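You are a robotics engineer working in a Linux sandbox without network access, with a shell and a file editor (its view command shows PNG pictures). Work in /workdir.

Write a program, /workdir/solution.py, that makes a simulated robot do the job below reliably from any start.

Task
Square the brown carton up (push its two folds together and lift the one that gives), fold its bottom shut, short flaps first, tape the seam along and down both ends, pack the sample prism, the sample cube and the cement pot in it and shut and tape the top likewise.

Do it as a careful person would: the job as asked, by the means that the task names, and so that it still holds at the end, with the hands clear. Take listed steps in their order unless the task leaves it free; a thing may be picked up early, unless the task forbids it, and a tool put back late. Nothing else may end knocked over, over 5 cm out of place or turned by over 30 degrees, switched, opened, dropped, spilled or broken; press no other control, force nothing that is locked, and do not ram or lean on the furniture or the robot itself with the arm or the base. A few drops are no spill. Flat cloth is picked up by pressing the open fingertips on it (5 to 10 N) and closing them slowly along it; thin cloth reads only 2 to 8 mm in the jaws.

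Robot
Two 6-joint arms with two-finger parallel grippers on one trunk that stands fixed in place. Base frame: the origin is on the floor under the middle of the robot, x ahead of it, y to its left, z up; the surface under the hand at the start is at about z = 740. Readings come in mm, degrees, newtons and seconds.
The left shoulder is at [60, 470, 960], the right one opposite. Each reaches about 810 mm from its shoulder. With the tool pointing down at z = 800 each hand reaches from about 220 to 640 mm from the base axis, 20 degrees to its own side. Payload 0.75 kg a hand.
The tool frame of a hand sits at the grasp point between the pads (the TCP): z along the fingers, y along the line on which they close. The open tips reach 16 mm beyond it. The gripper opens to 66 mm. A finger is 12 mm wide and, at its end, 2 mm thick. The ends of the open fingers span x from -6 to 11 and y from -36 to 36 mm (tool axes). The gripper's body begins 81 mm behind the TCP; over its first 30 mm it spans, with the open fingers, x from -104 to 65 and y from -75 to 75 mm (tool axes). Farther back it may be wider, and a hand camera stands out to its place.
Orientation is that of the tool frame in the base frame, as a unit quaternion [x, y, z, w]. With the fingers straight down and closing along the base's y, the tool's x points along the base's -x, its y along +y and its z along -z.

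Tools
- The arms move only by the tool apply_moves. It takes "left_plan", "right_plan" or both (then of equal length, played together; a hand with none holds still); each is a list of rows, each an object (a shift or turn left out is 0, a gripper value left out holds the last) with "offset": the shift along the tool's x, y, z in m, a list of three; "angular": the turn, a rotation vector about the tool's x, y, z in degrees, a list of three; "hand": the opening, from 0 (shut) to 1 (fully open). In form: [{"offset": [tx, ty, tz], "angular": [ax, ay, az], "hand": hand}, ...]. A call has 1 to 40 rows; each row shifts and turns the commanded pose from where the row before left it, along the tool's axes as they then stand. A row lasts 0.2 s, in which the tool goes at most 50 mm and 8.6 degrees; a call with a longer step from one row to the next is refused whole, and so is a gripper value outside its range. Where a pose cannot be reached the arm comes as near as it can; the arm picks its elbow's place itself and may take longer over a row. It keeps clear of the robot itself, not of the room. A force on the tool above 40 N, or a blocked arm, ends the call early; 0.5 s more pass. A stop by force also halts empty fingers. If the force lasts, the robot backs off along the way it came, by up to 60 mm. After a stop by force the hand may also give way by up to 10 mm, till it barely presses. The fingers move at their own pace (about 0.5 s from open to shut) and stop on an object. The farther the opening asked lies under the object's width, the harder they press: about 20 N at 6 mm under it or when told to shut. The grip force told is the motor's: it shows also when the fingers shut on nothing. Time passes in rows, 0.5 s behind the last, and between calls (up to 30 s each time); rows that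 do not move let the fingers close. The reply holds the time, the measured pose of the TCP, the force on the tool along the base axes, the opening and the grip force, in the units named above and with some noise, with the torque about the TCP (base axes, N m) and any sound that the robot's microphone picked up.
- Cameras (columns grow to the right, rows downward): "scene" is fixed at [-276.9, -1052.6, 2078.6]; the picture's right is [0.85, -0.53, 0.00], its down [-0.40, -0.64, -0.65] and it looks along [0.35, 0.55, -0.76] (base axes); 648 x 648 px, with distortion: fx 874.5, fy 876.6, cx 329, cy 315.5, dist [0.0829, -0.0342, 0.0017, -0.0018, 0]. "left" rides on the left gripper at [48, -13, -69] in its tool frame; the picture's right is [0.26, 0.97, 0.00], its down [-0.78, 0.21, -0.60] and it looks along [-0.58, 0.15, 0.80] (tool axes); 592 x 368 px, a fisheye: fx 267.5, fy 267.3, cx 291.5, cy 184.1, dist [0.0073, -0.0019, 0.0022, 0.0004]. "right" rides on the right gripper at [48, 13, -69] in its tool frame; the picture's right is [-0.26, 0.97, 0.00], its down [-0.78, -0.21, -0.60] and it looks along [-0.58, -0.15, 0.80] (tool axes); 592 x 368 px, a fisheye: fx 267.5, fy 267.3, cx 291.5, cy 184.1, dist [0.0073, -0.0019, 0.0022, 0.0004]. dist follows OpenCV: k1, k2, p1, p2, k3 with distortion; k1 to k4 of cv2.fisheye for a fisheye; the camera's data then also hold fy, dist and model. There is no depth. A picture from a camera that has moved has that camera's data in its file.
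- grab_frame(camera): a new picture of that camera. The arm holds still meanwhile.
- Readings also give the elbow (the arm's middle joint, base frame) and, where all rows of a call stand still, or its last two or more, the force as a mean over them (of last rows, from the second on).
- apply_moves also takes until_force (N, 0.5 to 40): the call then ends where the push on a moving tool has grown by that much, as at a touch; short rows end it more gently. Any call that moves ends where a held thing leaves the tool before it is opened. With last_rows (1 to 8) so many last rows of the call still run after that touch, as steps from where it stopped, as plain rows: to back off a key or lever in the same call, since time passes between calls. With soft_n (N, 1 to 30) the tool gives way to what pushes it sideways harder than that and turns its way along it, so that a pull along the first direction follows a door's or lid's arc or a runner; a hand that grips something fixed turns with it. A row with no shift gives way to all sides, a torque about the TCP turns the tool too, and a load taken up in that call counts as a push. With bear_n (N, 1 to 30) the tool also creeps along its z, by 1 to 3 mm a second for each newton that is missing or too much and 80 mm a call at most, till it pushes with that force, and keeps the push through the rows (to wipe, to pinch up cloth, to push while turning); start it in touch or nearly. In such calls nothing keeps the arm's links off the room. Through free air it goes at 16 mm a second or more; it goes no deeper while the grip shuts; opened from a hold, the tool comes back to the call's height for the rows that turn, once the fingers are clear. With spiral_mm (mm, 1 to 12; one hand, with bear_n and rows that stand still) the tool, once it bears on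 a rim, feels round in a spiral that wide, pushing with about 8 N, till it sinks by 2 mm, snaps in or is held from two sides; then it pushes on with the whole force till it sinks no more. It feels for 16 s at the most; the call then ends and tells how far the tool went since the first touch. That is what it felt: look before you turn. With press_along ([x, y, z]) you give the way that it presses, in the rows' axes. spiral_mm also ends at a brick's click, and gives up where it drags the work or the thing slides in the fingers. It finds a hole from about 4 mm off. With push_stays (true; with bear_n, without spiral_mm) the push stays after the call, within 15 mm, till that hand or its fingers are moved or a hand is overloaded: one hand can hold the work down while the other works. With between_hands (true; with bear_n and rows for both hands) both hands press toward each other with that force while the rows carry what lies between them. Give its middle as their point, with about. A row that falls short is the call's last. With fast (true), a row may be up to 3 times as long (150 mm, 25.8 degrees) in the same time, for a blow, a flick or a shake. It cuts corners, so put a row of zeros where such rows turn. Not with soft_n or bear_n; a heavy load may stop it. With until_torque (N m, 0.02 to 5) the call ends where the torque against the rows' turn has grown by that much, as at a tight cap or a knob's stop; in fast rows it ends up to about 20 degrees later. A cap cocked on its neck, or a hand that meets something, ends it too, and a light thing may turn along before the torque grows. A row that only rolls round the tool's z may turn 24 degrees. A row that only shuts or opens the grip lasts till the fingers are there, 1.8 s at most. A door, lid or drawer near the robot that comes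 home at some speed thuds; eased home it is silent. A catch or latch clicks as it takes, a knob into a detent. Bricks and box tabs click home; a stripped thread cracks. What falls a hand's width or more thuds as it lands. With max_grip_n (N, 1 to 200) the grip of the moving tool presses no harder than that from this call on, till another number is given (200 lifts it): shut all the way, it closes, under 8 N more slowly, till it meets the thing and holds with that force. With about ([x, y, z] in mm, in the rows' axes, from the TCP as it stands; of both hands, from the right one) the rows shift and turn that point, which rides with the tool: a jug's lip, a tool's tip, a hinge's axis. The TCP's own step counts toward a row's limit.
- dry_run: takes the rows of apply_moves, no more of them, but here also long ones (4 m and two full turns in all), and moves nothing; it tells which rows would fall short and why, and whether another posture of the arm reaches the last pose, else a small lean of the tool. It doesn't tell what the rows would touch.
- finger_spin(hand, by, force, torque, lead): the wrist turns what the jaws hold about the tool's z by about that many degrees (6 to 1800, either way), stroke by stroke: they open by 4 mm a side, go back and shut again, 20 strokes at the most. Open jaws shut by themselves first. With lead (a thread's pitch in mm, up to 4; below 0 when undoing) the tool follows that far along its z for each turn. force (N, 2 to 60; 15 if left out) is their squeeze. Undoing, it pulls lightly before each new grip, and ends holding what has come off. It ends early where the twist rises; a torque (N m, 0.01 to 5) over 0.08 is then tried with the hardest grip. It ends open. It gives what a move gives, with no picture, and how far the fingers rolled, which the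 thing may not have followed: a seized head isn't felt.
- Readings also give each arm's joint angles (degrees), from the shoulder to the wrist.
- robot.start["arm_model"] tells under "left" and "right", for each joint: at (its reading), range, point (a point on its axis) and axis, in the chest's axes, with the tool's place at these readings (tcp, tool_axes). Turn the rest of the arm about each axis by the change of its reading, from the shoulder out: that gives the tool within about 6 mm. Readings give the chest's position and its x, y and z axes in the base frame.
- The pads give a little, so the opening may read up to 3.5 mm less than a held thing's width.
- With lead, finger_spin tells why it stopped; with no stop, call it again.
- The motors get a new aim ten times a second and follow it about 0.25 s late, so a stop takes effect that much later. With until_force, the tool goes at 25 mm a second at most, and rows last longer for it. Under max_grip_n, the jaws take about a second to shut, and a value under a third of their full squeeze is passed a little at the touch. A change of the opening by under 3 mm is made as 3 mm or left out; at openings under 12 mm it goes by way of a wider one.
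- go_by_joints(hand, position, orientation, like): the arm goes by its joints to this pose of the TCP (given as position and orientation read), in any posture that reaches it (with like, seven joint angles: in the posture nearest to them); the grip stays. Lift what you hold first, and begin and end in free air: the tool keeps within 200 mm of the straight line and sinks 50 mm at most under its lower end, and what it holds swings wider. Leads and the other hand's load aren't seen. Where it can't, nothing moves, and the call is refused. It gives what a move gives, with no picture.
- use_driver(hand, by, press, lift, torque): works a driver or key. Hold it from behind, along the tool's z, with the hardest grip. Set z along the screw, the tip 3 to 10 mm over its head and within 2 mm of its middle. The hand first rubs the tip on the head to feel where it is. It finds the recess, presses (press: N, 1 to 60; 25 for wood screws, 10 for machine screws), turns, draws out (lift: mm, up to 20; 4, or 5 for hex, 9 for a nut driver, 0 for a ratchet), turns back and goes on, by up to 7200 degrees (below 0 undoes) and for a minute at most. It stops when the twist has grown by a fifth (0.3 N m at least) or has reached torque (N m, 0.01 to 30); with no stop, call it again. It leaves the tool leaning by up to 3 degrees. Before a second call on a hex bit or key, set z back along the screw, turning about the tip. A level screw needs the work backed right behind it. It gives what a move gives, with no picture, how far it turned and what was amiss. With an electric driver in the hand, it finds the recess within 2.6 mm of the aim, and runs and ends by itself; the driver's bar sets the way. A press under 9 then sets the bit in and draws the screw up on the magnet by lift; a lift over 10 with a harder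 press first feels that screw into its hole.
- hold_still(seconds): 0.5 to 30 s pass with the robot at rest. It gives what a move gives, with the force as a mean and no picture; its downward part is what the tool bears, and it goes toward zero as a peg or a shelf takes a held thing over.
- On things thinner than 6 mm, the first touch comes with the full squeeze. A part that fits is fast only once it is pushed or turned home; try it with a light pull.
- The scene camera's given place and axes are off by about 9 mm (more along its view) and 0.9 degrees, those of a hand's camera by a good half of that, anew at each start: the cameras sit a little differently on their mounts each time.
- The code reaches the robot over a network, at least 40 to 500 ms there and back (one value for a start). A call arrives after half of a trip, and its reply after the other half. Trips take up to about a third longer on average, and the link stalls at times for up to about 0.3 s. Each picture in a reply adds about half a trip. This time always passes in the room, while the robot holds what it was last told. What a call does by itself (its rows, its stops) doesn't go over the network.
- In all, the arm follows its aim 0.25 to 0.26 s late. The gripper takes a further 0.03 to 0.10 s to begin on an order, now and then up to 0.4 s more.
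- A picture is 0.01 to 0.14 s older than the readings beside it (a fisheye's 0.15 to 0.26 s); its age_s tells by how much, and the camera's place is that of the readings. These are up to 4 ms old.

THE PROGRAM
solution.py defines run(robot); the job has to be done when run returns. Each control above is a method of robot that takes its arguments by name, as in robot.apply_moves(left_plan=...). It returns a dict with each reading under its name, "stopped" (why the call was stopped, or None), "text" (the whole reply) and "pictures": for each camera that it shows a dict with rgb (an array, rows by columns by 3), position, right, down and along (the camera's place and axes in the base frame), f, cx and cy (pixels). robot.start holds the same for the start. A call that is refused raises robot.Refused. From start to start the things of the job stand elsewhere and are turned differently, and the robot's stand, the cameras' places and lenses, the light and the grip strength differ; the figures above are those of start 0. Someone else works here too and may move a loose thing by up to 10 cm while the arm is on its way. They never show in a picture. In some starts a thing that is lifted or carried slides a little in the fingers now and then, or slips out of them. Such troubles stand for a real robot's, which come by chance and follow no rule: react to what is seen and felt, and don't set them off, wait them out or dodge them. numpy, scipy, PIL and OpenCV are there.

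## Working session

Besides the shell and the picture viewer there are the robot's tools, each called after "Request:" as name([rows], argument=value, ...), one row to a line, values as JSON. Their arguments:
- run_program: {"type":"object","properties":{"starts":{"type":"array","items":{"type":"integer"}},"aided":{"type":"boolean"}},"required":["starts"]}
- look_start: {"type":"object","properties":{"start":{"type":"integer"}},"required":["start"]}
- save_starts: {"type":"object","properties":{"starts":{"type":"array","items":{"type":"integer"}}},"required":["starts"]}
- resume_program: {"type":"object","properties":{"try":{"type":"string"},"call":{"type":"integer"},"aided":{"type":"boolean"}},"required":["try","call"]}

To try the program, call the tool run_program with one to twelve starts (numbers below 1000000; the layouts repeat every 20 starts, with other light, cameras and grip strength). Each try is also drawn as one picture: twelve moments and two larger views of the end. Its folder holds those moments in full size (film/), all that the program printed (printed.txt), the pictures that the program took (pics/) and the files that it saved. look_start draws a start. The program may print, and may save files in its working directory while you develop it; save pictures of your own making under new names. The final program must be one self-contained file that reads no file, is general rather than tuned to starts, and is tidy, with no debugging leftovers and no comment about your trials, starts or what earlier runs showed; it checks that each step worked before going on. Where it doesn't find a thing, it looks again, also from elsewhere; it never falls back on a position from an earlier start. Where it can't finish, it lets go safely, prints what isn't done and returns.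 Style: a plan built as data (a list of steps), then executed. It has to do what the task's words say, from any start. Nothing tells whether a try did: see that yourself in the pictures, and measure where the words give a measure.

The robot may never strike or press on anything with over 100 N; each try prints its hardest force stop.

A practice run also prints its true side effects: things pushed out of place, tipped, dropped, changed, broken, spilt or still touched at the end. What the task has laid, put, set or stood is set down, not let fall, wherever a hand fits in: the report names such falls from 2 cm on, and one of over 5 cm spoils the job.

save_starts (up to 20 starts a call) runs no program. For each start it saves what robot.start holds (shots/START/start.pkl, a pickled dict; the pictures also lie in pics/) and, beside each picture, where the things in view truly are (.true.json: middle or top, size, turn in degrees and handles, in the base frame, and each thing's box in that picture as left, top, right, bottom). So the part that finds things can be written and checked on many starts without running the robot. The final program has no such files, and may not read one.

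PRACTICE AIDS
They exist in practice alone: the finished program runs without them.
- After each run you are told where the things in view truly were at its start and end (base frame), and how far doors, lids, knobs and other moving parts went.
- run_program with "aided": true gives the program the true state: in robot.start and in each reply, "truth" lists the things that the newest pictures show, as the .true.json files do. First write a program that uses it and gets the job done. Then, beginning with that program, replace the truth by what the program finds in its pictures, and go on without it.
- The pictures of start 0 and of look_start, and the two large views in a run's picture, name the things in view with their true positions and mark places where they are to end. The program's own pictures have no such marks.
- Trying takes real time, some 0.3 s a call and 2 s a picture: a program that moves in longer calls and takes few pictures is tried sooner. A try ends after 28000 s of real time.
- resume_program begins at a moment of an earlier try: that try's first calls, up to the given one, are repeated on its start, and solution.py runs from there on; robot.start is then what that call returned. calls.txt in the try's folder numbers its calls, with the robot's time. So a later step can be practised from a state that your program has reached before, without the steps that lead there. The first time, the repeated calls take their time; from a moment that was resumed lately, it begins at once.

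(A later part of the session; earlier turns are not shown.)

Request:
run_program(starts=[25,35,32,20,21,22,27,30,31,33,34,36], aided=true)

```text
start 25: the program ran to its end; ended at 1686 s after 1147 calls; force stops 0; side effects: none; picture: runs/106_start25/film.png
truly, at the start (base frame, mm): brown carton middle [286.0, -157.0, 742.0], turned -66.0 degrees; sample prism middle [571.0, 40.0, 760.0], turned -162.0 degrees; brown carton inside top [240.0, -177.0, 828.0], turned -66.0 degrees; sample cube middle [393.0, 43.0, 765.0], turned 62.0 degrees; cement pot middle [323.0, 146.0, 763.0], turned -66.0 degrees; brown carton left top flap middle [359.0, -87.0, 749.0], turned to 0.0 degrees (shut 90.0, open 0.0); brown carton back top flap middle [444.0, -273.0, 752.0], turned to 0.0 degrees (shut 90.0, open 0.0); brown carton back wall middle [354.0, -313.0, 752.0], turned to 178.0 degrees (shut 90.0, open 0.0); brown carton front top flap middle [376.0, -117.0, 742.0], turned to 0.0 degrees (shut 90.0, open 0.0); brown carton left wall middle [272.0, -125.0, 749.0], turned to 2.0 degrees (shut 90.0, open 0.0); brown carton back bottom flap middle [263.0, -352.0, 752.0], turned to 0.0 degrees (shut 90.0, open 0.0); blue tape gun middle [441.0, -536.0, 769.0], turned 9.0 degrees; leaflet middle [724.0, -284.0, 873.0], turned -89.0 degrees; brown carton left bottom flap middle [185.0, -163.0, 749.0], turned to 0.0 degrees (shut 90.0, open 0.0); brown carton front bottom flap middle [195.0, -196.0, 742.0], turned to 0.0 degrees (shut 90.0, open 0.0)
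truly, at the end (base frame, mm): brown carton middle [401.0, -79.0, 797.0], turned -93.0 degrees; blue tape gun middle [441.0, -538.0, 769.0], turned 8.0 degrees; brown carton right top flap middle [309.0, -157.0, 849.0], turned to 90.0 degrees (shut 90.0, open 0.0)
truly, parts that move: brown carton left top flap turns from 90 (shut) to 0 (open) degrees: 0 at the start, 0 to 113.1 on the way, 90 at the end; brown carton back top flap turns from 90 (shut) to 0 (open) degrees: 0 at the start, -1.6 to 90.3 on the way, 90.3 at the end; brown carton back wall turns from 90 (shut) to 0 (open) degrees: 178 at the start, 46 to 178 on the way, 92.2 at the end; brown carton front top flap turns from 90 (shut) to 0 (open) degrees: 0 at the start, -0.1 to 90.6 on the way, 90.1 at the end; brown carton left wall turns from 90 (shut) to 0 (open) degrees: 2 at the start, 2 to 134 on the way, 87.8 at the end; brown carton back bottom flap turns from 90 (shut) to 0 (open) degrees: 0 at the start, -1.5 to 90.3 on the way, 90 at the end; brown carton left bottom flap turns from 90 (shut) to 0 (open) degrees: 0 at the start, 0 to 159.2 on the way, 89.7 at the end; brown carton front bottom flap turns from 90 (shut) to 0 (open) degrees: 0 at the start, -1.5 to 90.3 on the way, 90 at the end

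start 35: the program ran to its end; ended at 1358 s after 721 calls; force stops 0; side effects: none; picture: runs/106_start35/film.png
truly, at the start (base frame, mm): brown carton middle [361.0, -83.0, 742.0], turned -91.0 degrees; sample prism middle [459.0, 196.0, 760.0], turned -2.0 degrees; brown carton inside top [312.0, -82.0, 828.0], turned -91.0 degrees; sample cube middle [271.0, 109.0, 765.0], turned 8.0 degrees; cement pot middle [365.0, 288.0, 763.0], turned 68.0 degrees; brown carton left bottom flap middle [267.0, -46.0, 749.0], turned to 0.0 degrees (shut 90.0, open 0.0); brown carton front bottom flap middle [263.0, -81.0, 742.0], turned to 0.0 degrees (shut 90.0, open 0.0); brown carton left wall middle [362.0, -48.0, 749.0], turned to 2.0 degrees (shut 90.0, open 0.0); brown carton back bottom flap middle [259.0, -251.0, 752.0], turned to 0.0 degrees (shut 90.0, open 0.0); brown carton back wall middle [358.0, -253.0, 752.0], turned to 178.0 degrees (shut 90.0, open 0.0); brown carton left top flap middle [457.0, -50.0, 749.0], turned to 0.0 degrees (shut 90.0, open 0.0); brown carton front top flap middle [460.0, -85.0, 742.0], turned to 0.0 degrees (shut 90.0, open 0.0); brown carton back top flap middle [457.0, -255.0, 752.0], turned to 0.0 degrees (shut 90.0, open 0.0)
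truly, at the end (base frame, mm): brown carton middle [282.0, -41.0, 881.0], turned -95.0 degrees; sample prism middle [465.0, 196.0, 760.0], turned -124.0 degrees; brown carton inside top [368.0, -48.0, 931.0], turned -95.0 degrees; sample cube middle [523.0, 119.0, 765.0], turned 54.0 degrees; cement pot middle [365.0, 288.0, 763.0], turned 68.0 degrees; brown carton right wall middle [358.0, -172.0, 881.0], turned to 87.7 degrees (shut 90.0, open 0.0); brown carton right bottom flap middle [363.0, -130.0, 933.0], turned to 90.8 degrees (shut 90.0, open 0.0)
truly, parts that move: brown carton left bottom flap turns from 90 (shut) to 0 (open) degrees: 0 at the start, 0 to 160 on the way, 90.2 at the end; brown carton front bottom flap turns from 90 (shut) to 0 (open) degrees: 0 at the start, -1.6 to 90.3 on the way, 52.4 at the end; brown carton left wall turns from 90 (shut) to 0 (open) degrees: 2 at the start, 2 to 134.7 on the way, 87.7 at the end; brown carton back bottom flap turns from 90 (shut) to 0 (open) degrees: 0 at the start, -1.7 to 90.3 on the way, 42.5 at the end; brown carton back wall turns from 90 (shut) to 0 (open) degrees: 178 at the start, 45.3 to 178 on the way, 92.3 at the end; brown carton left top flap turns from 90 (shut) to 0 (open) degrees: 0 at the start, 0 to 0 on the way, -0 at the end; brown carton front top flap turns from 90 (shut) to 0 (open) degrees: 0 at the start, -0.3 to 2.4 on the way, 1.6 at the end; brown carton back top flap turns from 90 (shut) to 0 (open) degrees: 0 at the start, -1.3 to 0.9 on the way, -0.1 at the end
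make room: stopped in row 6 (left hand): the held thing left the tool
take gun: stopped in row 7 (right hand): the held thing left the tool
tape bottom: the tape gun is not seen in the hand
tape bottom: the tape gun is not seen in the hand
tape bottom: the tape gun is not seen in the hand
tape bottom: the tape gun is not seen in the hand
tape bottom: the tape gun is not seen in the hand
not done: tape bottom; gun back; check bottom; turn upright; centre top; pack prism; pack cube; pack pot; shut top; take gun again; tape top; gun back again; check top; hands clear

start 32: the program ran to its end; ended at 1890 s after 1150 calls; force stops 0; side effects: none; picture: runs/106_start32/film.png
truly, at the start (base frame, mm): brown carton middle [264.0, -231.0, 742.0], turned -101.0 degrees; sample prism middle [405.0, 203.0, 760.0], turned 169.0 degrees; brown carton inside top [215.0, -222.0, 828.0], turned -101.0 degrees; sample cube middle [340.0, -43.0, 765.0], turned -169.0 degrees; cement pot middle [319.0, 97.0, 763.0], turned 141.0 degrees; brown carton back top flap middle [327.0, -417.0, 752.0], turned to 0.0 degrees (shut 90.0, open 0.0); brown carton left wall middle [271.0, -197.0, 749.0], turned to 2.0 degrees (shut 90.0, open 0.0); brown carton right top flap middle [316.0, -451.0, 745.0], turned to -0.0 degrees (shut 90.0, open 0.0); brown carton front top flap middle [361.0, -251.0, 742.0], turned to 0.0 degrees (shut 90.0, open 0.0); brown carton left bottom flap middle [178.0, -178.0, 749.0], turned to 0.0 degrees (shut 90.0, open 0.0); brown carton left top flap middle [364.0, -216.0, 749.0], turned to 0.0 degrees (shut 90.0, open 0.0); brown carton back wall middle [230.0, -398.0, 752.0], turned to 178.0 degrees (shut 90.0, open 0.0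); brown carton right wall middle [223.0, -433.0, 745.0], turned to 2.0 degrees (shut 90.0, open 0.0); brown carton front bottom flap middle [167.0, -212.0, 742.0], turned to 0.0 degrees (shut 90.0, open 0.0); leaflet middle [636.0, -195.0, 873.0], turned -69.0 degrees; brown carton back bottom flap middle [133.0, -378.0, 752.0], turned to 0.0 degrees (shut 90.0, open 0.0)
truly, at the end (base frame, mm): brown carton middle [405.0, -81.0, 797.0], turned -94.0 degrees; brown carton right top flap middle [311.0, -156.0, 849.0], turned to 90.1 degrees (shut 90.0, open 0.0)
truly, parts that move: brown carton back top flap turns from 90 (shut) to 0 (open) degrees: 0 at the start, -1.9 to 90.3 on the way, 90.3 at the end; brown carton left wall turns from 90 (shut) to 0 (open) degrees: 2 at the start, 2 to 134.4 on the way, 87.8 at the end; brown carton right top flap turns from 90 (shut) to 0 (open) degrees: -0 at the start, -0 to 156.7 on the way, 90.1 at the end; brown carton front top flap turns from 90 (shut) to 0 (open) degrees: 0 at the start, -0.4 to 90.8 on the way, 90 at the end; brown carton left bottom flap turns from 90 (shut) to 0 (open) degrees: 0 at the start, 0 to 158.8 on the way, 89.7 at the end; brown carton left top flap turns from 90 (shut) to 0 (open) degrees: 0 at the start, 0 to 112.4 on the way, 90 at the end; brown carton back wall turns from 90 (shut) to 0 (open) degrees: 178 at the start, 45.6 to 178 on the way, 92.2 at the end; brown carton right wall turns from 90 (shut) to 0 (open) degrees: 2 at the start, 2 to 134.4 on the way, 87.8 at the end

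start 20: the program ran to its end; ended at 2021 s after 1234 calls; force stops 0; side effects: none; picture: runs/106_start20/film.png
truly, at the start (base frame, mm): brown carton middle [299.0, -120.0, 742.0], turned -108.0 degrees; sample prism middle [467.0, 183.0, 760.0], turned -58.0 degrees; brown carton inside top [252.0, -104.0, 828.0], turned -108.0 degrees; sample cube middle [293.0, 56.0, 765.0], turned 89.0 degrees; cement pot middle [257.0, 182.0, 763.0], turned 11.0 degrees; brown carton front top flap middle [393.0, -151.0, 742.0], turned to 0.0 degrees (shut 90.0, open 0.0); brown carton left top flap middle [400.0, -116.0, 749.0], turned to 0.0 degrees (shut 90.0, open 0.0); brown carton left wall middle [310.0, -86.0, 749.0], turned to 2.0 degrees (shut 90.0, open 0.0); brown carton back top flap middle [339.0, -312.0, 752.0], turned to 0.0 degrees (shut 90.0, open 0.0); leaflet middle [604.0, -163.0, 873.0], turned -86.0 degrees; brown carton back wall middle [246.0, -281.0, 752.0], turned to 178.0 degrees (shut 90.0, open 0.0); brown carton left bottom flap middle [220.0, -57.0, 749.0], turned to 0.0 degrees (shut 90.0, open 0.0); brown carton front bottom flap middle [205.0, -89.0, 742.0], turned to 0.0 degrees (shut 90.0, open 0.0); brown carton back bottom flap middle [152.0, -250.0, 752.0], turned to 0.0 degrees (shut 90.0, open 0.0)
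truly, at the end (base frame, mm): brown carton middle [418.0, -76.0, 797.0], turned -91.0 degrees; blue tape gun middle [385.0, -592.0, 769.0], turned -18.0 degrees; brown carton right top flap middle [328.0, -157.0, 849.0], turned to 90.0 degrees (shut 90.0, open 0.0)
truly, parts that move: brown carton front top flap turns from 90 (shut) to 0 (open) degrees: 0 at the start, -0.7 to 90.9 on the way, 89.9 at the end; brown carton left top flap turns from 90 (shut) to 0 (open) degrees: 0 at the start, 0 to 114.8 on the way, 90 at the end; brown carton left wall turns from 90 (shut) to 0 (open) degrees: 2 at the start, 2 to 134.1 on the way, 87.7 at the end; brown carton back top flap turns from 90 (shut) to 0 (open) degrees: 0 at the start, -0.9 to 90.3 on the way, 90.3 at the end; brown carton back wall turns from 90 (shut) to 0 (open) degrees: 178 at the start, 45.9 to 178 on the way, 92.3 at the end; brown carton left bottom flap turns from 90 (shut) to 0 (open) degrees: 0 at the start, 0 to 158.9 on the way, 89.7 at the end; brown carton front bottom flap turns from 90 (shut) to 0 (open) degrees: 0 at the start, -1.5 to 90.3 on the way, 90 at the end; brown carton back bottom flap turns from 90 (shut) to 0 (open) degrees: 0 at the start, -1.5 to 90.3 on the way, 90 at the end
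gun back again: stopped in row 5 (right hand): the held thing left the tool

start 21: the program ran to its end; ended at 1572 s after 782 calls; force stops 1, the hardest at 40 N; side effects: none; picture: runs/106_start21/film.png
truly, at the start (base frame, mm): brown carton middle [403.0, -170.0, 742.0], turned -65.0 degrees; sample prism middle [548.0, 182.0, 760.0], turned 73.0 degrees; brown carton inside top [358.0, -191.0, 828.0], turned -65.0 degrees; sample cube middle [441.0, 40.0, 765.0], turned 98.0 degrees; cement pot middle [378.0, 191.0, 763.0], turned 21.0 degrees; brown carton front bottom flap middle [313.0, -212.0, 742.0], turned to 0.0 degrees (shut 90.0, open 0.0); brown carton left bottom flap middle [302.0, -178.0, 749.0], turned to 0.0 degrees (shut 90.0, open 0.0); brown carton left wall middle [388.0, -138.0, 749.0], turned to 2.0 degrees (shut 90.0, open 0.0); brown carton back bottom flap middle [384.0, -366.0, 752.0], turned to 0.0 degrees (shut 90.0, open 0.0); brown carton back wall middle [474.0, -324.0, 752.0], turned to 178.0 degrees (shut 90.0, open 0.0); brown carton front top flap middle [493.0, -129.0, 742.0], turned to 0.0 degrees (shut 90.0, open 0.0); brown carton left top flap middle [474.0, -98.0, 749.0], turned to 0.0 degrees (shut 90.0, open 0.0); brown carton back top flap middle [564.0, -283.0, 752.0], turned to 0.0 degrees (shut 90.0, open 0.0)
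truly, at the end (base frame, mm): brown carton middle [208.0, -128.0, 876.0], turned -101.0 degrees; sample prism middle [503.0, 210.0, 760.0], turned 74.0 degrees; brown carton inside top [292.0, -145.0, 929.0], turned -101.0 degrees; sample cube middle [576.0, 156.0, 765.0], turned 149.0 degrees; cement pot middle [378.0, 265.0, 763.0], turned 0.0 degrees; brown carton right bottom flap middle [277.0, -226.0, 929.0], turned to 91.6 degrees (shut 90.0, open 0.0); brown carton right wall middle [269.0, -268.0, 878.0], turned to 87.7 degrees (shut 90.0, open 0.0); brown carton back bottom flap middle [340.0, -162.0, 962.0], turned to 53.6 degrees (shut 90.0, open 0.0); brown carton front bottom flap middle [239.0, -135.0, 959.0], turned to 52.9 degrees (shut 90.0, open 0.0); brown carton back wall middle [377.0, -169.0, 882.0], turned to 92.3 degrees (shut 90.0, open 0.0); brown carton right top flap middle [272.0, -267.0, 783.0], turned to 1.2 degrees (shut 90.0, open 0.0)
truly, parts that move: brown carton front bottom flap turns from 90 (shut) to 0 (open) degrees: 0 at the start, -1.5 to 90.3 on the way, 52.9 at the end; brown carton left bottom flap turns from 90 (shut) to 0 (open) degrees: 0 at the start, 0 to 159.7 on the way, 91.6 at the end; brown carton left wall turns from 90 (shut) to 0 (open) degrees: 2 at the start, 2 to 134.4 on the way, 87.7 at the end; brown carton back bottom flap turns from 90 (shut) to 0 (open) degrees: 0 at the start, -1.6 to 90.5 on the way, 53.6 at the end; brown carton back wall turns from 90 (shut) to 0 (open) degrees: 178 at the start, 45.6 to 178 on the way, 92.3 at the end; brown carton front top flap turns from 90 (shut) to 0 (open) degrees: 0 at the start, -0.9 to 3.5 on the way, -0.1 at the end; brown carton left top flap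 turns from 90 (shut) to 0 (open) degrees: 0 at the start, -0.1 to 0.9 on the way, 0.8 at the end; brown carton back top flap turns from 90 (shut) to 0 (open) degrees: 0 at the start, -0.7 to 1.1 on the way, -0.4 at the end
tape bottom: the carton is not to be seen as expected
tape bottom: the carton is not to be seen as expected
tape bottom: the carton is not to be seen as expected
tape bottom: the carton is not to be seen as expected
tape bottom: the carton is not to be seen as expected
not done: tape bottom; gun back; check bottom; turn upright; centre top; pack prism; pack cube; pack pot; shut top; take gun again; tape top; gun back again; check top; hands clear

start 22: the program ran to its end; ended at 1645 s after 1077 calls; force stops 0; side effects: none; picture: runs/106_start22/film.png
truly, at the start (base frame, mm): brown carton middle [282.0, -102.0, 742.0], turned -107.0 degrees; sample prism middle [474.0, 245.0, 760.0], turned 47.0 degrees; brown carton inside top [234.0, -88.0, 828.0], turned -107.0 degrees; sample cube middle [303.0, 107.0, 765.0], turned -111.0 degrees; cement pot middle [248.0, 230.0, 763.0], turned 139.0 degrees; brown carton left top flap middle [383.0, -95.0, 749.0], turned to 0.0 degrees (shut 90.0, open 0.0); brown carton left wall middle [292.0, -68.0, 749.0], turned to 2.0 degrees (shut 90.0, open 0.0); brown carton front top flap middle [376.0, -130.0, 742.0], turned to 0.0 degrees (shut 90.0, open 0.0); brown carton back wall middle [233.0, -265.0, 752.0], turned to 178.0 degrees (shut 90.0, open 0.0); brown carton back top flap middle [328.0, -293.0, 752.0], turned to 0.0 degrees (shut 90.0, open 0.0); brown carton left bottom flap middle [201.0, -41.0, 749.0], turned to 0.0 degrees (shut 90.0, open 0.0); brown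 carton front bottom flap middle [187.0, -74.0, 742.0], turned to 0.0 degrees (shut 90.0, open 0.0); brown carton right top flap middle [314.0, -325.0, 745.0], turned to -0.0 degrees (shut 90.0, open 0.0); brown carton right wall middle [223.0, -299.0, 745.0], turned to 2.0 degrees (shut 90.0, open 0.0); brown carton back bottom flap middle [139.0, -237.0, 752.0], turned to 0.0 degrees (shut 90.0, open 0.0); leaflet middle [683.0, -131.0, 873.0], turned -82.0 degrees
truly, at the end (base frame, mm): brown carton middle [405.0, -84.0, 797.0], turned -93.0 degrees; blue tape gun middle [359.0, -550.0, 769.0], turned 37.0 degrees; brown carton right top flap middle [312.0, -161.0, 849.0], turned to 90.0 degrees (shut 90.0, open 0.0)
truly, parts that move: brown carton left top flap turns from 90 (shut) to 0 (open) degrees: 0 at the start, 0 to 110.1 on the way, 90 at the end; brown carton left wall turns from 90 (shut) to 0 (open) degrees: 2 at the start, 2 to 134.1 on the way, 87.7 at the end; brown carton front top flap turns from 90 (shut) to 0 (open) degrees: 0 at the start, -0.1 to 90.7 on the way, 90.1 at the end; brown carton back wall turns from 90 (shut) to 0 (open) degrees: 178 at the start, 45.9 to 178 on the way, 92.3 at the end; brown carton back top flap turns from 90 (shut) to 0 (open) degrees: 0 at the start, -1.6 to 90.3 on the way, 90.3 at the end; brown carton left bottom flap turns from 90 (shut) to 0 (open) degrees: 0 at the start, 0 to 159.7 on the way, 89.7 at the end; brown carton front bottom flap turns from 90 (shut) to 0 (open) degrees: 0 at the start, -0.4 to 90.3 on the way, 90.1 at the end; brown carton right top flap turns from 90 (shut) to 0 (open) degrees: -0 at the start, -0 to 157.1 on the way, 90 at the end

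start 27: the program ran to its end; ended at 1929 s after 1107 calls; force stops 0; side effects: none; picture: runs/106_start27/film.png
truly, at the start (base frame, mm): brown carton middle [307.0, -143.0, 742.0], turned -81.0 degrees; sample prism middle [466.0, 32.0, 760.0], turned -65.0 degrees; brown carton inside top [258.0, -151.0, 828.0], turned -81.0 degrees; sample cube middle [611.0, 36.0, 765.0], turned -141.0 degrees; cement pot middle [461.0, 192.0, 763.0], turned -106.0 degrees; brown carton left top flap middle [395.0, -93.0, 749.0], turned to 0.0 degrees (shut 90.0, open 0.0); brown carton left wall middle [301.0, -108.0, 749.0], turned to 2.0 degrees (shut 90.0, open 0.0); brown carton front top flap middle [404.0, -127.0, 742.0], turned to 0.0 degrees (shut 90.0, open 0.0); brown carton left bottom flap middle [208.0, -124.0, 749.0], turned to 0.0 degrees (shut 90.0, open 0.0); brown carton front bottom flap middle [209.0, -159.0, 742.0], turned to 0.0 degrees (shut 90.0, open 0.0); brown carton back wall middle [334.0, -311.0, 752.0], turned to 178.0 degrees (shut 90.0, open 0.0); brown carton back bottom flap middle [236.0, -327.0, 752.0], turned to 0.0 degrees (shut 90.0, open 0.0); brown carton back top flap middle [432.0, -295.0, 752.0], turned to 0.0 degrees (shut 90.0, open 0.0)
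truly, at the end (base frame, mm): brown carton middle [406.0, -79.0, 797.0], turned -91.0 degrees; brown carton right top flap middle [316.0, -160.0, 849.0], turned to 90.2 degrees (shut 90.0, open 0.0)
truly, parts that move: brown carton left top flap turns from 90 (shut) to 0 (open) degrees: 0 at the start, 0 to 114.5 on the way, 90 at the end; brown carton left wall turns from 90 (shut) to 0 (open) degrees: 2 at the start, 2 to 134.3 on the way, 87.7 at the end; brown carton front top flap turns from 90 (shut) to 0 (open) degrees: 0 at the start, 0 to 90.9 on the way, 89.9 at the end; brown carton left bottom flap turns from 90 (shut) to 0 (open) degrees: 0 at the start, 0 to 160 on the way, 89.7 at the end; brown carton front bottom flap turns from 90 (shut) to 0 (open) degrees: 0 at the start, -2.1 to 90.3 on the way, 90 at the end; brown carton back wall turns from 90 (shut) to 0 (open) degrees: 178 at the start, 45.7 to 178 on the way, 92.3 at the end; brown carton back bottom flap turns from 90 (shut) to 0 (open) degrees: 0 at the start, -2.6 to 90.4 on the way, 90 at the end; brown carton back top flap turns from 90 (shut) to 0 (open) degrees: 0 at the start, -2.2 to 90.3 on the way, 90.3 at the end

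start 30: the program ran to its end; ended at 1785 s after 1226 calls; force stops 0; side effects: none; picture: runs/106_start30/film.png
truly, at the start (base frame, mm): brown carton middle [376.0, -222.0, 742.0], turned -83.0 degrees; sample prism middle [555.0, 40.0, 760.0], turned -159.0 degrees; brown carton inside top [327.0, -228.0, 828.0], turned -83.0 degrees; sample cube middle [316.0, 174.0, 765.0], turned -27.0 degrees; cement pot middle [314.0, 5.0, 763.0], turned 93.0 degrees; brown carton back wall middle [396.0, -391.0, 752.0], turned to 178.0 degrees (shut 90.0, open 0.0); brown carton right wall middle [400.0, -426.0, 745.0], turned to 2.0 degrees (shut 90.0, open 0.0); brown carton back top flap middle [494.0, -379.0, 752.0], turned to 0.0 degrees (shut 90.0, open 0.0); brown carton right top flap middle [494.0, -414.0, 745.0], turned to -0.0 degrees (shut 90.0, open 0.0); brown carton back bottom flap middle [298.0, -402.0, 752.0], turned to 0.0 degrees (shut 90.0, open 0.0); brown carton right bottom flap middle [306.0, -436.0, 745.0], turned to -0.0 degrees (shut 90.0, open 0.0); blue tape gun middle [548.0, -618.0, 769.0], turned 30.0 degrees; brown carton left bottom flap middle [278.0, -198.0, 749.0], turned to 0.0 degrees (shut 90.0, open 0.0); brown carton left wall middle [372.0, -187.0, 749.0], turned to 2.0 degrees (shut 90.0, open 0.0); brown carton front top flap middle [474.0, -210.0, 742.0], turned to 0.0 degrees (shut 90.0, open 0.0); brown carton front bottom flap middle [278.0, -233.0, 742.0], turned to 0.0 degrees (shut 90.0, open 0.0)
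truly, at the end (base frame, mm): brown carton middle [406.0, -79.0, 797.0], turned -89.0 degrees; brown carton right top flap middle [319.0, -163.0, 849.0], turned to 90.0 degrees (shut 90.0, open 0.0)
truly, parts that move: brown carton back wall turns from 90 (shut) to 0 (open) degrees: 178 at the start, 46.3 to 178 on the way, 92.2 at the end; brown carton right wall turns from 90 (shut) to 0 (open) degrees: 2 at the start, 2 to 133.7 on the way, 87.8 at the end; brown carton back top flap turns from 90 (shut) to 0 (open) degrees: 0 at the start, -1.4 to 90.3 on the way, 90.3 at the end; brown carton right top flap turns from 90 (shut) to 0 (open) degrees: -0 at the start, -0 to 157.8 on the way, 90 at the end; brown carton back bottom flap turns from 90 (shut) to 0 (open) degrees: 0 at the start, -3.4 to 90.3 on the way, 90 at the end; brown carton right bottom flap turns from 90 (shut) to 0 (open) degrees: -0 at the start, -0 to 158.3 on the way, 89.8 at the end; brown carton left bottom flap turns from 90 (shut) to 0 (open) degrees: 0 at the start, 0 to 159 on the way, 89.7 at the end; brown carton left wall turns from 90 (shut) to 0 (open) degrees: 2 at the start, 2 to 133.7 on the way, 87.8 at the end

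start 31: the program ran to its end; ended at 1684 s after 1096 calls; force stops 0; side effects: none; picture: runs/106_start31/film.png
truly, at the start (base frame, mm): brown carton middle [428.0, -152.0, 742.0], turned -99.0 degrees; sample prism middle [659.0, 99.0, 760.0], turned 51.0 degrees; brown carton inside top [379.0, -144.0, 828.0], turned -99.0 degrees; sample cube middle [403.0, 93.0, 765.0], turned 10.0 degrees; cement pot middle [538.0, 189.0, 763.0], turned 44.0 degrees; brown carton back bottom flap middle [304.0, -304.0, 752.0], turned to 0.0 degrees (shut 90.0, open 0.0); brown carton front bottom flap middle [330.0, -136.0, 742.0], turned to 0.0 degrees (shut 90.0, open 0.0); brown carton back wall middle [402.0, -320.0, 752.0], turned to 178.0 degrees (shut 90.0, open 0.0); brown carton left bottom flap middle [340.0, -102.0, 749.0], turned to 0.0 degrees (shut 90.0, open 0.0); brown carton left wall middle [434.0, -117.0, 749.0], turned to 2.0 degrees (shut 90.0, open 0.0); brown carton right bottom flap middle [303.0, -340.0, 745.0], turned to -0.0 degrees (shut 90.0, open 0.0); brown carton right wall middle [396.0, -354.0, 745.0], turned to 2.0 degrees (shut 90.0, open 0.0); brown carton back top flap middle [500.0, -335.0, 752.0], turned to 0.0 degrees (shut 90.0, open 0.0); brown carton front top flap middle [526.0, -167.0, 742.0], turned to 0.0 degrees (shut 90.0, open 0.0); brown carton left top flap middle [527.0, -132.0, 749.0], turned to 0.0 degrees (shut 90.0, open 0.0); brown carton right top flap middle [490.0, -369.0, 745.0], turned to -0.0 degrees (shut 90.0, open 0.0)
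truly, at the end (base frame, mm): brown carton middle [418.0, -71.0, 797.0], turned -89.0 degrees; blue tape gun middle [432.0, -582.0, 769.0], turned 9.0 degrees; brown carton right top flap middle [330.0, -154.0, 849.0], turned to 90.0 degrees (shut 90.0, open 0.0)
truly, parts that move: brown carton back bottom flap turns from 90 (shut) to 0 (open) degrees: 0 at the start, -2.9 to 90.3 on the way, 89.9 at the end; brown carton front bottom flap turns from 90 (shut) to 0 (open) degrees: 0 at the start, -2 to 90.3 on the way, 90 at the end; brown carton back wall turns from 90 (shut) to 0 (open) degrees: 178 at the start, 46 to 178 on the way, 92.2 at the end; brown carton left bottom flap turns from 90 (shut) to 0 (open) degrees: 0 at the start, 0 to 159.1 on the way, 89.7 at the end; brown carton left wall turns from 90 (shut) to 0 (open) degrees: 2 at the start, 2 to 134 on the way, 87.8 at the end; brown carton right bottom flap turns from 90 (shut) to 0 (open) degrees: -0 at the start, -0 to 158.8 on the way, 89.8 at the end; brown carton right wall turns from 90 (shut) to 0 (open) degrees: 2 at the start, 2 to 134 on the way, 87.8 at the end; brown carton back top flap turns from 90 (shut) to 0 (open) degrees: 0 at the start, -2.5 to 90.3 on the way, 90.3 at the end
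shut top: go_by_joints was refused: it found no way there; nothing moved

start 33: the program ran to its end; ended at 1794 s after 1095 calls; force stops 0; side effects: none; picture: runs/106_start33/film.png
truly, at the start (base frame, mm): sample prism middle [496.0, 125.0, 760.0], turned -152.0 degrees; brown carton inside top [399.0, -79.0, 828.0], turned -108.0 degrees; sample cube middle [267.0, 158.0, 765.0], turned -87.0 degrees; cement pot middle [379.0, 236.0, 763.0], turned 70.0 degrees; brown carton back bottom flap middle [300.0, -226.0, 752.0], turned to 0.0 degrees (shut 90.0, open 0.0); brown carton front bottom flap middle [353.0, -64.0, 742.0], turned to 0.0 degrees (shut 90.0, open 0.0); brown carton left bottom flap middle [367.0, -32.0, 749.0], turned to 0.0 degrees (shut 90.0, open 0.0); brown carton back wall middle [394.0, -256.0, 752.0], turned to 178.0 degrees (shut 90.0, open 0.0); brown carton right bottom flap middle [293.0, -260.0, 745.0], turned to -0.0 degrees (shut 90.0, open 0.0); brown carton left wall middle [457.0, -61.0, 749.0], turned to 2.0 degrees (shut 90.0, open 0.0); brown carton right wall middle [383.0, -290.0, 745.0], turned to 2.0 degrees (shut 90.0, open 0.0); brown carton back top flap middle [488.0, -287.0, 752.0], turned to 0.0 degrees (shut 90.0, open 0.0); brown carton front top flap middle [541.0, -125.0, 742.0], turned to 0.0 degrees (shut 90.0, open 0.0); brown carton left top flap middle [548.0, -90.0, 749.0], turned to 0.0 degrees (shut 90.0, open 0.0); brown carton right top flap middle [474.0, -319.0, 745.0], turned to -0.0 degrees (shut 90.0, open 0.0)
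truly, at the end (base frame, mm): brown carton middle [400.0, -82.0, 797.0], turned -95.0 degrees; blue tape gun middle [433.0, -571.0, 769.0], turned 2.0 degrees; brown carton right top flap middle [305.0, -156.0, 849.0], turned to 90.0 degrees (shut 90.0, open 0.0)
truly, parts that move: brown carton back bottom flap turns from 90 (shut) to 0 (open) degrees: 0 at the start, 0 to 90.3 on the way, 90 at the end; brown carton front bottom flap turns from 90 (shut) to 0 (open) degrees: 0 at the start, 0 to 90.3 on the way, 90 at the end; brown carton left bottom flap turns from 90 (shut) to 0 (open) degrees: 0 at the start, 0 to 159 on the way, 89.7 at the end; brown carton back wall turns from 90 (shut) to 0 (open) degrees: 178 at the start, 46.2 to 178 on the way, 92.2 at the end; brown carton right bottom flap turns from 90 (shut) to 0 (open) degrees: -0 at the start, -0 to 158.1 on the way, 89.9 at the end; brown carton left wall turns from 90 (shut) to 0 (open) degrees: 2 at the start, 2 to 133.8 on the way, 87.8 at the end; brown carton right wall turns from 90 (shut) to 0 (open) degrees: 2 at the start, 2 to 133.8 on the way, 87.8 at the end; brown carton back top flap turns from 90 (shut) to 0 (open) degrees: 0 at the start, -2.6 to 90.3 on the way, 90.3 at the end

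start 34: the program ran to its end; ended at 1035 s after 485 calls; force stops 0; side effects: none; picture: runs/106_start34/film.png
truly, at the start (base frame, mm): sample prism middle [536.0, 168.0, 760.0], turned -50.0 degrees; brown carton inside top [350.0, -165.0, 828.0], turned -90.0 degrees; sample cube middle [318.0, 72.0, 765.0], turned -53.0 degrees; cement pot middle [417.0, 162.0, 763.0], turned 175.0 degrees; brown carton left bottom flap middle [305.0, -130.0, 749.0], turned to 0.0 degrees (shut 90.0, open 0.0); brown carton front bottom flap middle [301.0, -165.0, 742.0], turned to 0.0 degrees (shut 90.0, open 0.0); brown carton left wall middle [400.0, -130.0, 749.0], turned to 2.0 degrees (shut 90.0, open 0.0); brown carton back bottom flap middle [301.0, -335.0, 752.0], turned to 0.0 degrees (shut 90.0, open 0.0); brown carton left top flap middle [495.0, -130.0, 749.0], turned to 0.0 degrees (shut 90.0, open 0.0); brown carton back wall middle [400.0, -335.0, 752.0], turned to 178.0 degrees (shut 90.0, open 0.0); brown carton front top flap middle [499.0, -165.0, 742.0], turned to 0.0 degrees (shut 90.0, open 0.0); brown carton right bottom flap middle [305.0, -370.0, 745.0], turned to -0.0 degrees (shut 90.0, open 0.0); brown carton right wall middle [400.0, -370.0, 745.0], turned to 2.0 degrees (shut 90.0, open 0.0); brown carton back top flap middle [499.0, -335.0, 752.0], turned to 0.0 degrees (shut 90.0, open 0.0); brown carton right top flap middle [495.0, -370.0, 745.0], turned to -0.0 degrees (shut 90.0, open 0.0)
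truly, at the end (base frame, mm): brown carton middle [249.0, -149.0, 881.0], turned -52.0 degrees; brown carton inside top [318.0, -96.0, 931.0], turned -52.0 degrees; brown carton right bottom flap middle [408.0, -243.0, 976.0], turned to 1.3 degrees (shut 90.0, open 0.0); brown carton right wall middle [409.0, -244.0, 881.0], turned to 52.8 degrees (shut 90.0, open 0.0); brown carton front bottom flap middle [248.0, -149.0, 980.0], turned to -1.2 degrees (shut 90.0, open 0.0); brown carton back bottom flap middle [423.0, -145.0, 980.0], turned to -1.1 degrees (shut 90.0, open 0.0); blue tape gun middle [414.0, -606.0, 769.0], turned 10.0 degrees; brown carton back wall middle [422.0, -145.0, 881.0], turned to 127.2 degrees (shut 90.0, open 0.0); brown carton right top flap middle [408.0, -244.0, 787.0], turned to -0.2 degrees (shut 90.0, open 0.0)
truly, parts that move: brown carton left bottom flap turns from 90 (shut) to 0 (open) degrees: 0 at the start, 0 to 5 on the way, 1.4 at the end; brown carton front bottom flap turns from 90 (shut) to 0 (open) degrees: 0 at the start, -2 to 0.1 on the way, -1.2 at the end; brown carton left wall turns from 90 (shut) to 0 (open) degrees: 2 at the start, 2 to 133.9 on the way, 52.8 at the end; brown carton back bottom flap turns from 90 (shut) to 0 (open) degrees: 0 at the start, -1.4 to 0 on the way, -1.1 at the end; brown carton left top flap turns from 90 (shut) to 0 (open) degrees: 0 at the start, 0 to 0 on the way, 0 at the end; brown carton back wall turns from 90 (shut) to 0 (open) degrees: 178 at the start, 46.1 to 178 on the way, 127.2 at the end; brown carton front top flap turns from 90 (shut) to 0 (open) degrees: 0 at the start, -6.8 to 0.6 on the way, -0.1 at the end; brown carton right bottom flap turns from 90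 (shut) to 0 (open) degrees: -0 at the start, -0 to 4.8 on the way, 1.3 at the end
shut bottom: a flap does not fold to 105 degrees
centre bottom: the carton is not to be seen as expected
centre bottom: the carton is not to be seen as expected
centre bottom: the carton is not to be seen as expected
centre bottom: the carton is not to be seen as expected
centre bottom: the carton is not to be seen as expected
not done: shut bottom; take gun; tape bottom; gun back; check bottom; turn upright; centre top; pack prism; pack cube; pack pot; shut top; take gun again; tape top; gun back again; check top; hands clear

start 36: the program ran to its end; ended at 1605 s after 1128 calls; force stops 0; side effects: none; picture: runs/106_start36/film.png
truly, at the start (base frame, mm): brown carton middle [400.0, -115.0, 742.0], turned -90.0 degrees; sample prism middle [582.0, 134.0, 760.0], turned -57.0 degrees; brown carton inside top [350.0, -115.0, 828.0], turned -90.0 degrees; sample cube middle [466.0, 58.0, 765.0], turned -169.0 degrees; cement pot middle [341.0, 141.0, 763.0], turned 51.0 degrees; brown carton back wall middle [400.0, -285.0, 752.0], turned to 178.0 degrees (shut 90.0, open 0.0); brown carton back bottom flap middle [301.0, -285.0, 752.0], turned to 0.0 degrees (shut 90.0, open 0.0); brown carton left wall middle [400.0, -80.0, 749.0], turned to 2.0 degrees (shut 90.0, open 0.0); brown carton front bottom flap middle [301.0, -115.0, 742.0], turned to 0.0 degrees (shut 90.0, open 0.0); brown carton left bottom flap middle [305.0, -80.0, 749.0], turned to 0.0 degrees (shut 90.0, open 0.0); brown carton right wall middle [400.0, -320.0, 745.0], turned to 2.0 degrees (shut 90.0, open 0.0); brown carton right bottom flap middle [305.0, -320.0, 745.0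], turned to -0.0 degrees (shut 90.0, open 0.0); brown carton back top flap middle [499.0, -285.0, 752.0], turned to 0.0 degrees (shut 90.0, open 0.0); brown carton front top flap middle [499.0, -115.0, 742.0], turned to 0.0 degrees (shut 90.0, open 0.0); brown carton left top flap middle [495.0, -80.0, 749.0], turned to 0.0 degrees (shut 90.0, open 0.0); brown carton right top flap middle [495.0, -320.0, 745.0], turned to -0.0 degrees (shut 90.0, open 0.0)
truly, at the end (base frame, mm): brown carton middle [406.0, -73.0, 797.0], turned -91.0 degrees; blue tape gun middle [407.0, -563.0, 769.0], turned 5.0 degrees
truly, parts that move: brown carton back wall turns from 90 (shut) to 0 (open) degrees: 178 at the start, 45.5 to 178 on the way, 92.2 at the end; brown carton back bottom flap turns from 90 (shut) to 0 (open) degrees: 0 at the start, -1.1 to 90.3 on the way, 90 at the end; brown carton left wall turns from 90 (shut) to 0 (open) degrees: 2 at the start, 2 to 134.5 on the way, 87.8 at the end; brown carton front bottom flap turns from 90 (shut) to 0 (open) degrees: 0 at the start, -1 to 90.3 on the way, 90 at the end; brown carton left bottom flap turns from 90 (shut) to 0 (open) degrees: 0 at the start, 0 to 159.6 on the way, 89.7 at the end; brown carton right wall turns from 90 (shut) to 0 (open) degrees: 2 at the start, 2 to 134.5 on the way, 87.8 at the end; brown carton right bottom flap turns from 90 (shut) to 0 (open) degrees: -0 at the start, -0 to 157.6 on the way, 89.7 at the end; brown carton back top flap turns from 90 (shut) to 0 (open) degrees: 0 at the start, -1.5 to 90.3 on the way, 90.3 at the end
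```

```bash
cd /workdir; grep -n "=====\|TROUBLE" runs/106_start35/log.txt | tail -22 | head -12 | cut -c1-140; n=$(grep -n "===== take gun" runs/106_start35/log.txt | head -1 | cut -d: -f1); W=200 dev/k runs/106_start35 $n | cut -c1-220 | head -50
```

```text
163:[529] ===== tape bottom clock 937 cpu 191
165:[533] TROUBLE the tape gun is not seen in the hand
166:[533] ===== centre bottom clock 946 cpu 193
168:[544] ===== shut bottom clock 980 cpu 193
169:[544] ===== take gun clock 980 cpu 193
175:[570] ===== tape bottom clock 1026 cpu 197
177:[574] TROUBLE the tape gun is not seen in the hand
178:[574] ===== centre bottom clock 1035 cpu 199
180:[585] ===== shut bottom clock 1070 cpu 199
181:[585] ===== take gun clock 1070 cpu 199
187:[613] ===== tape bottom clock 1119 cpu 203
189:[617] TROUBLE the tape gun is not seen in the hand
[633] seen blue tape gun [498.4 -575.9] -6.3 (165,0.5) | true [486,-576,769] yaw -7 tilt 0
[644] feel right [-1.2 0.1 -0.5 0.2 0.2 1.5 3.5] 1.5
[650] gun width 22
[657] ===== tape bottom clock 1212 cpu 209
[661] TROUBLE the tape gun is not seen in the hand
[661] ===== centre bottom clock 1221 cpu 211
[662] let go True [6.7 11.0 57.5]
[672] ===== shut bottom clock 1256 cpu 212
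[672] ===== take gun clock 1256 cpu 212
[672] handy [True True] [-31.4 37]
[677] seen blue tape gun [498.6 -575.8] -5.3 (186,0.6) | true [487,-576,769] yaw -6 tilt 0
[689] feel right [1.8 0.4 0.4 2.1 1.4 1.4 3.4 5.4] 1.4
[695] gun width 22
[702] ===== tape bottom clock 1307 cpu 215
[706] TROUBLE the tape gun is not seen in the hand
[707] let go False [6.7 11.0 57.5]
[721] end clock 1358 cpu 218
```

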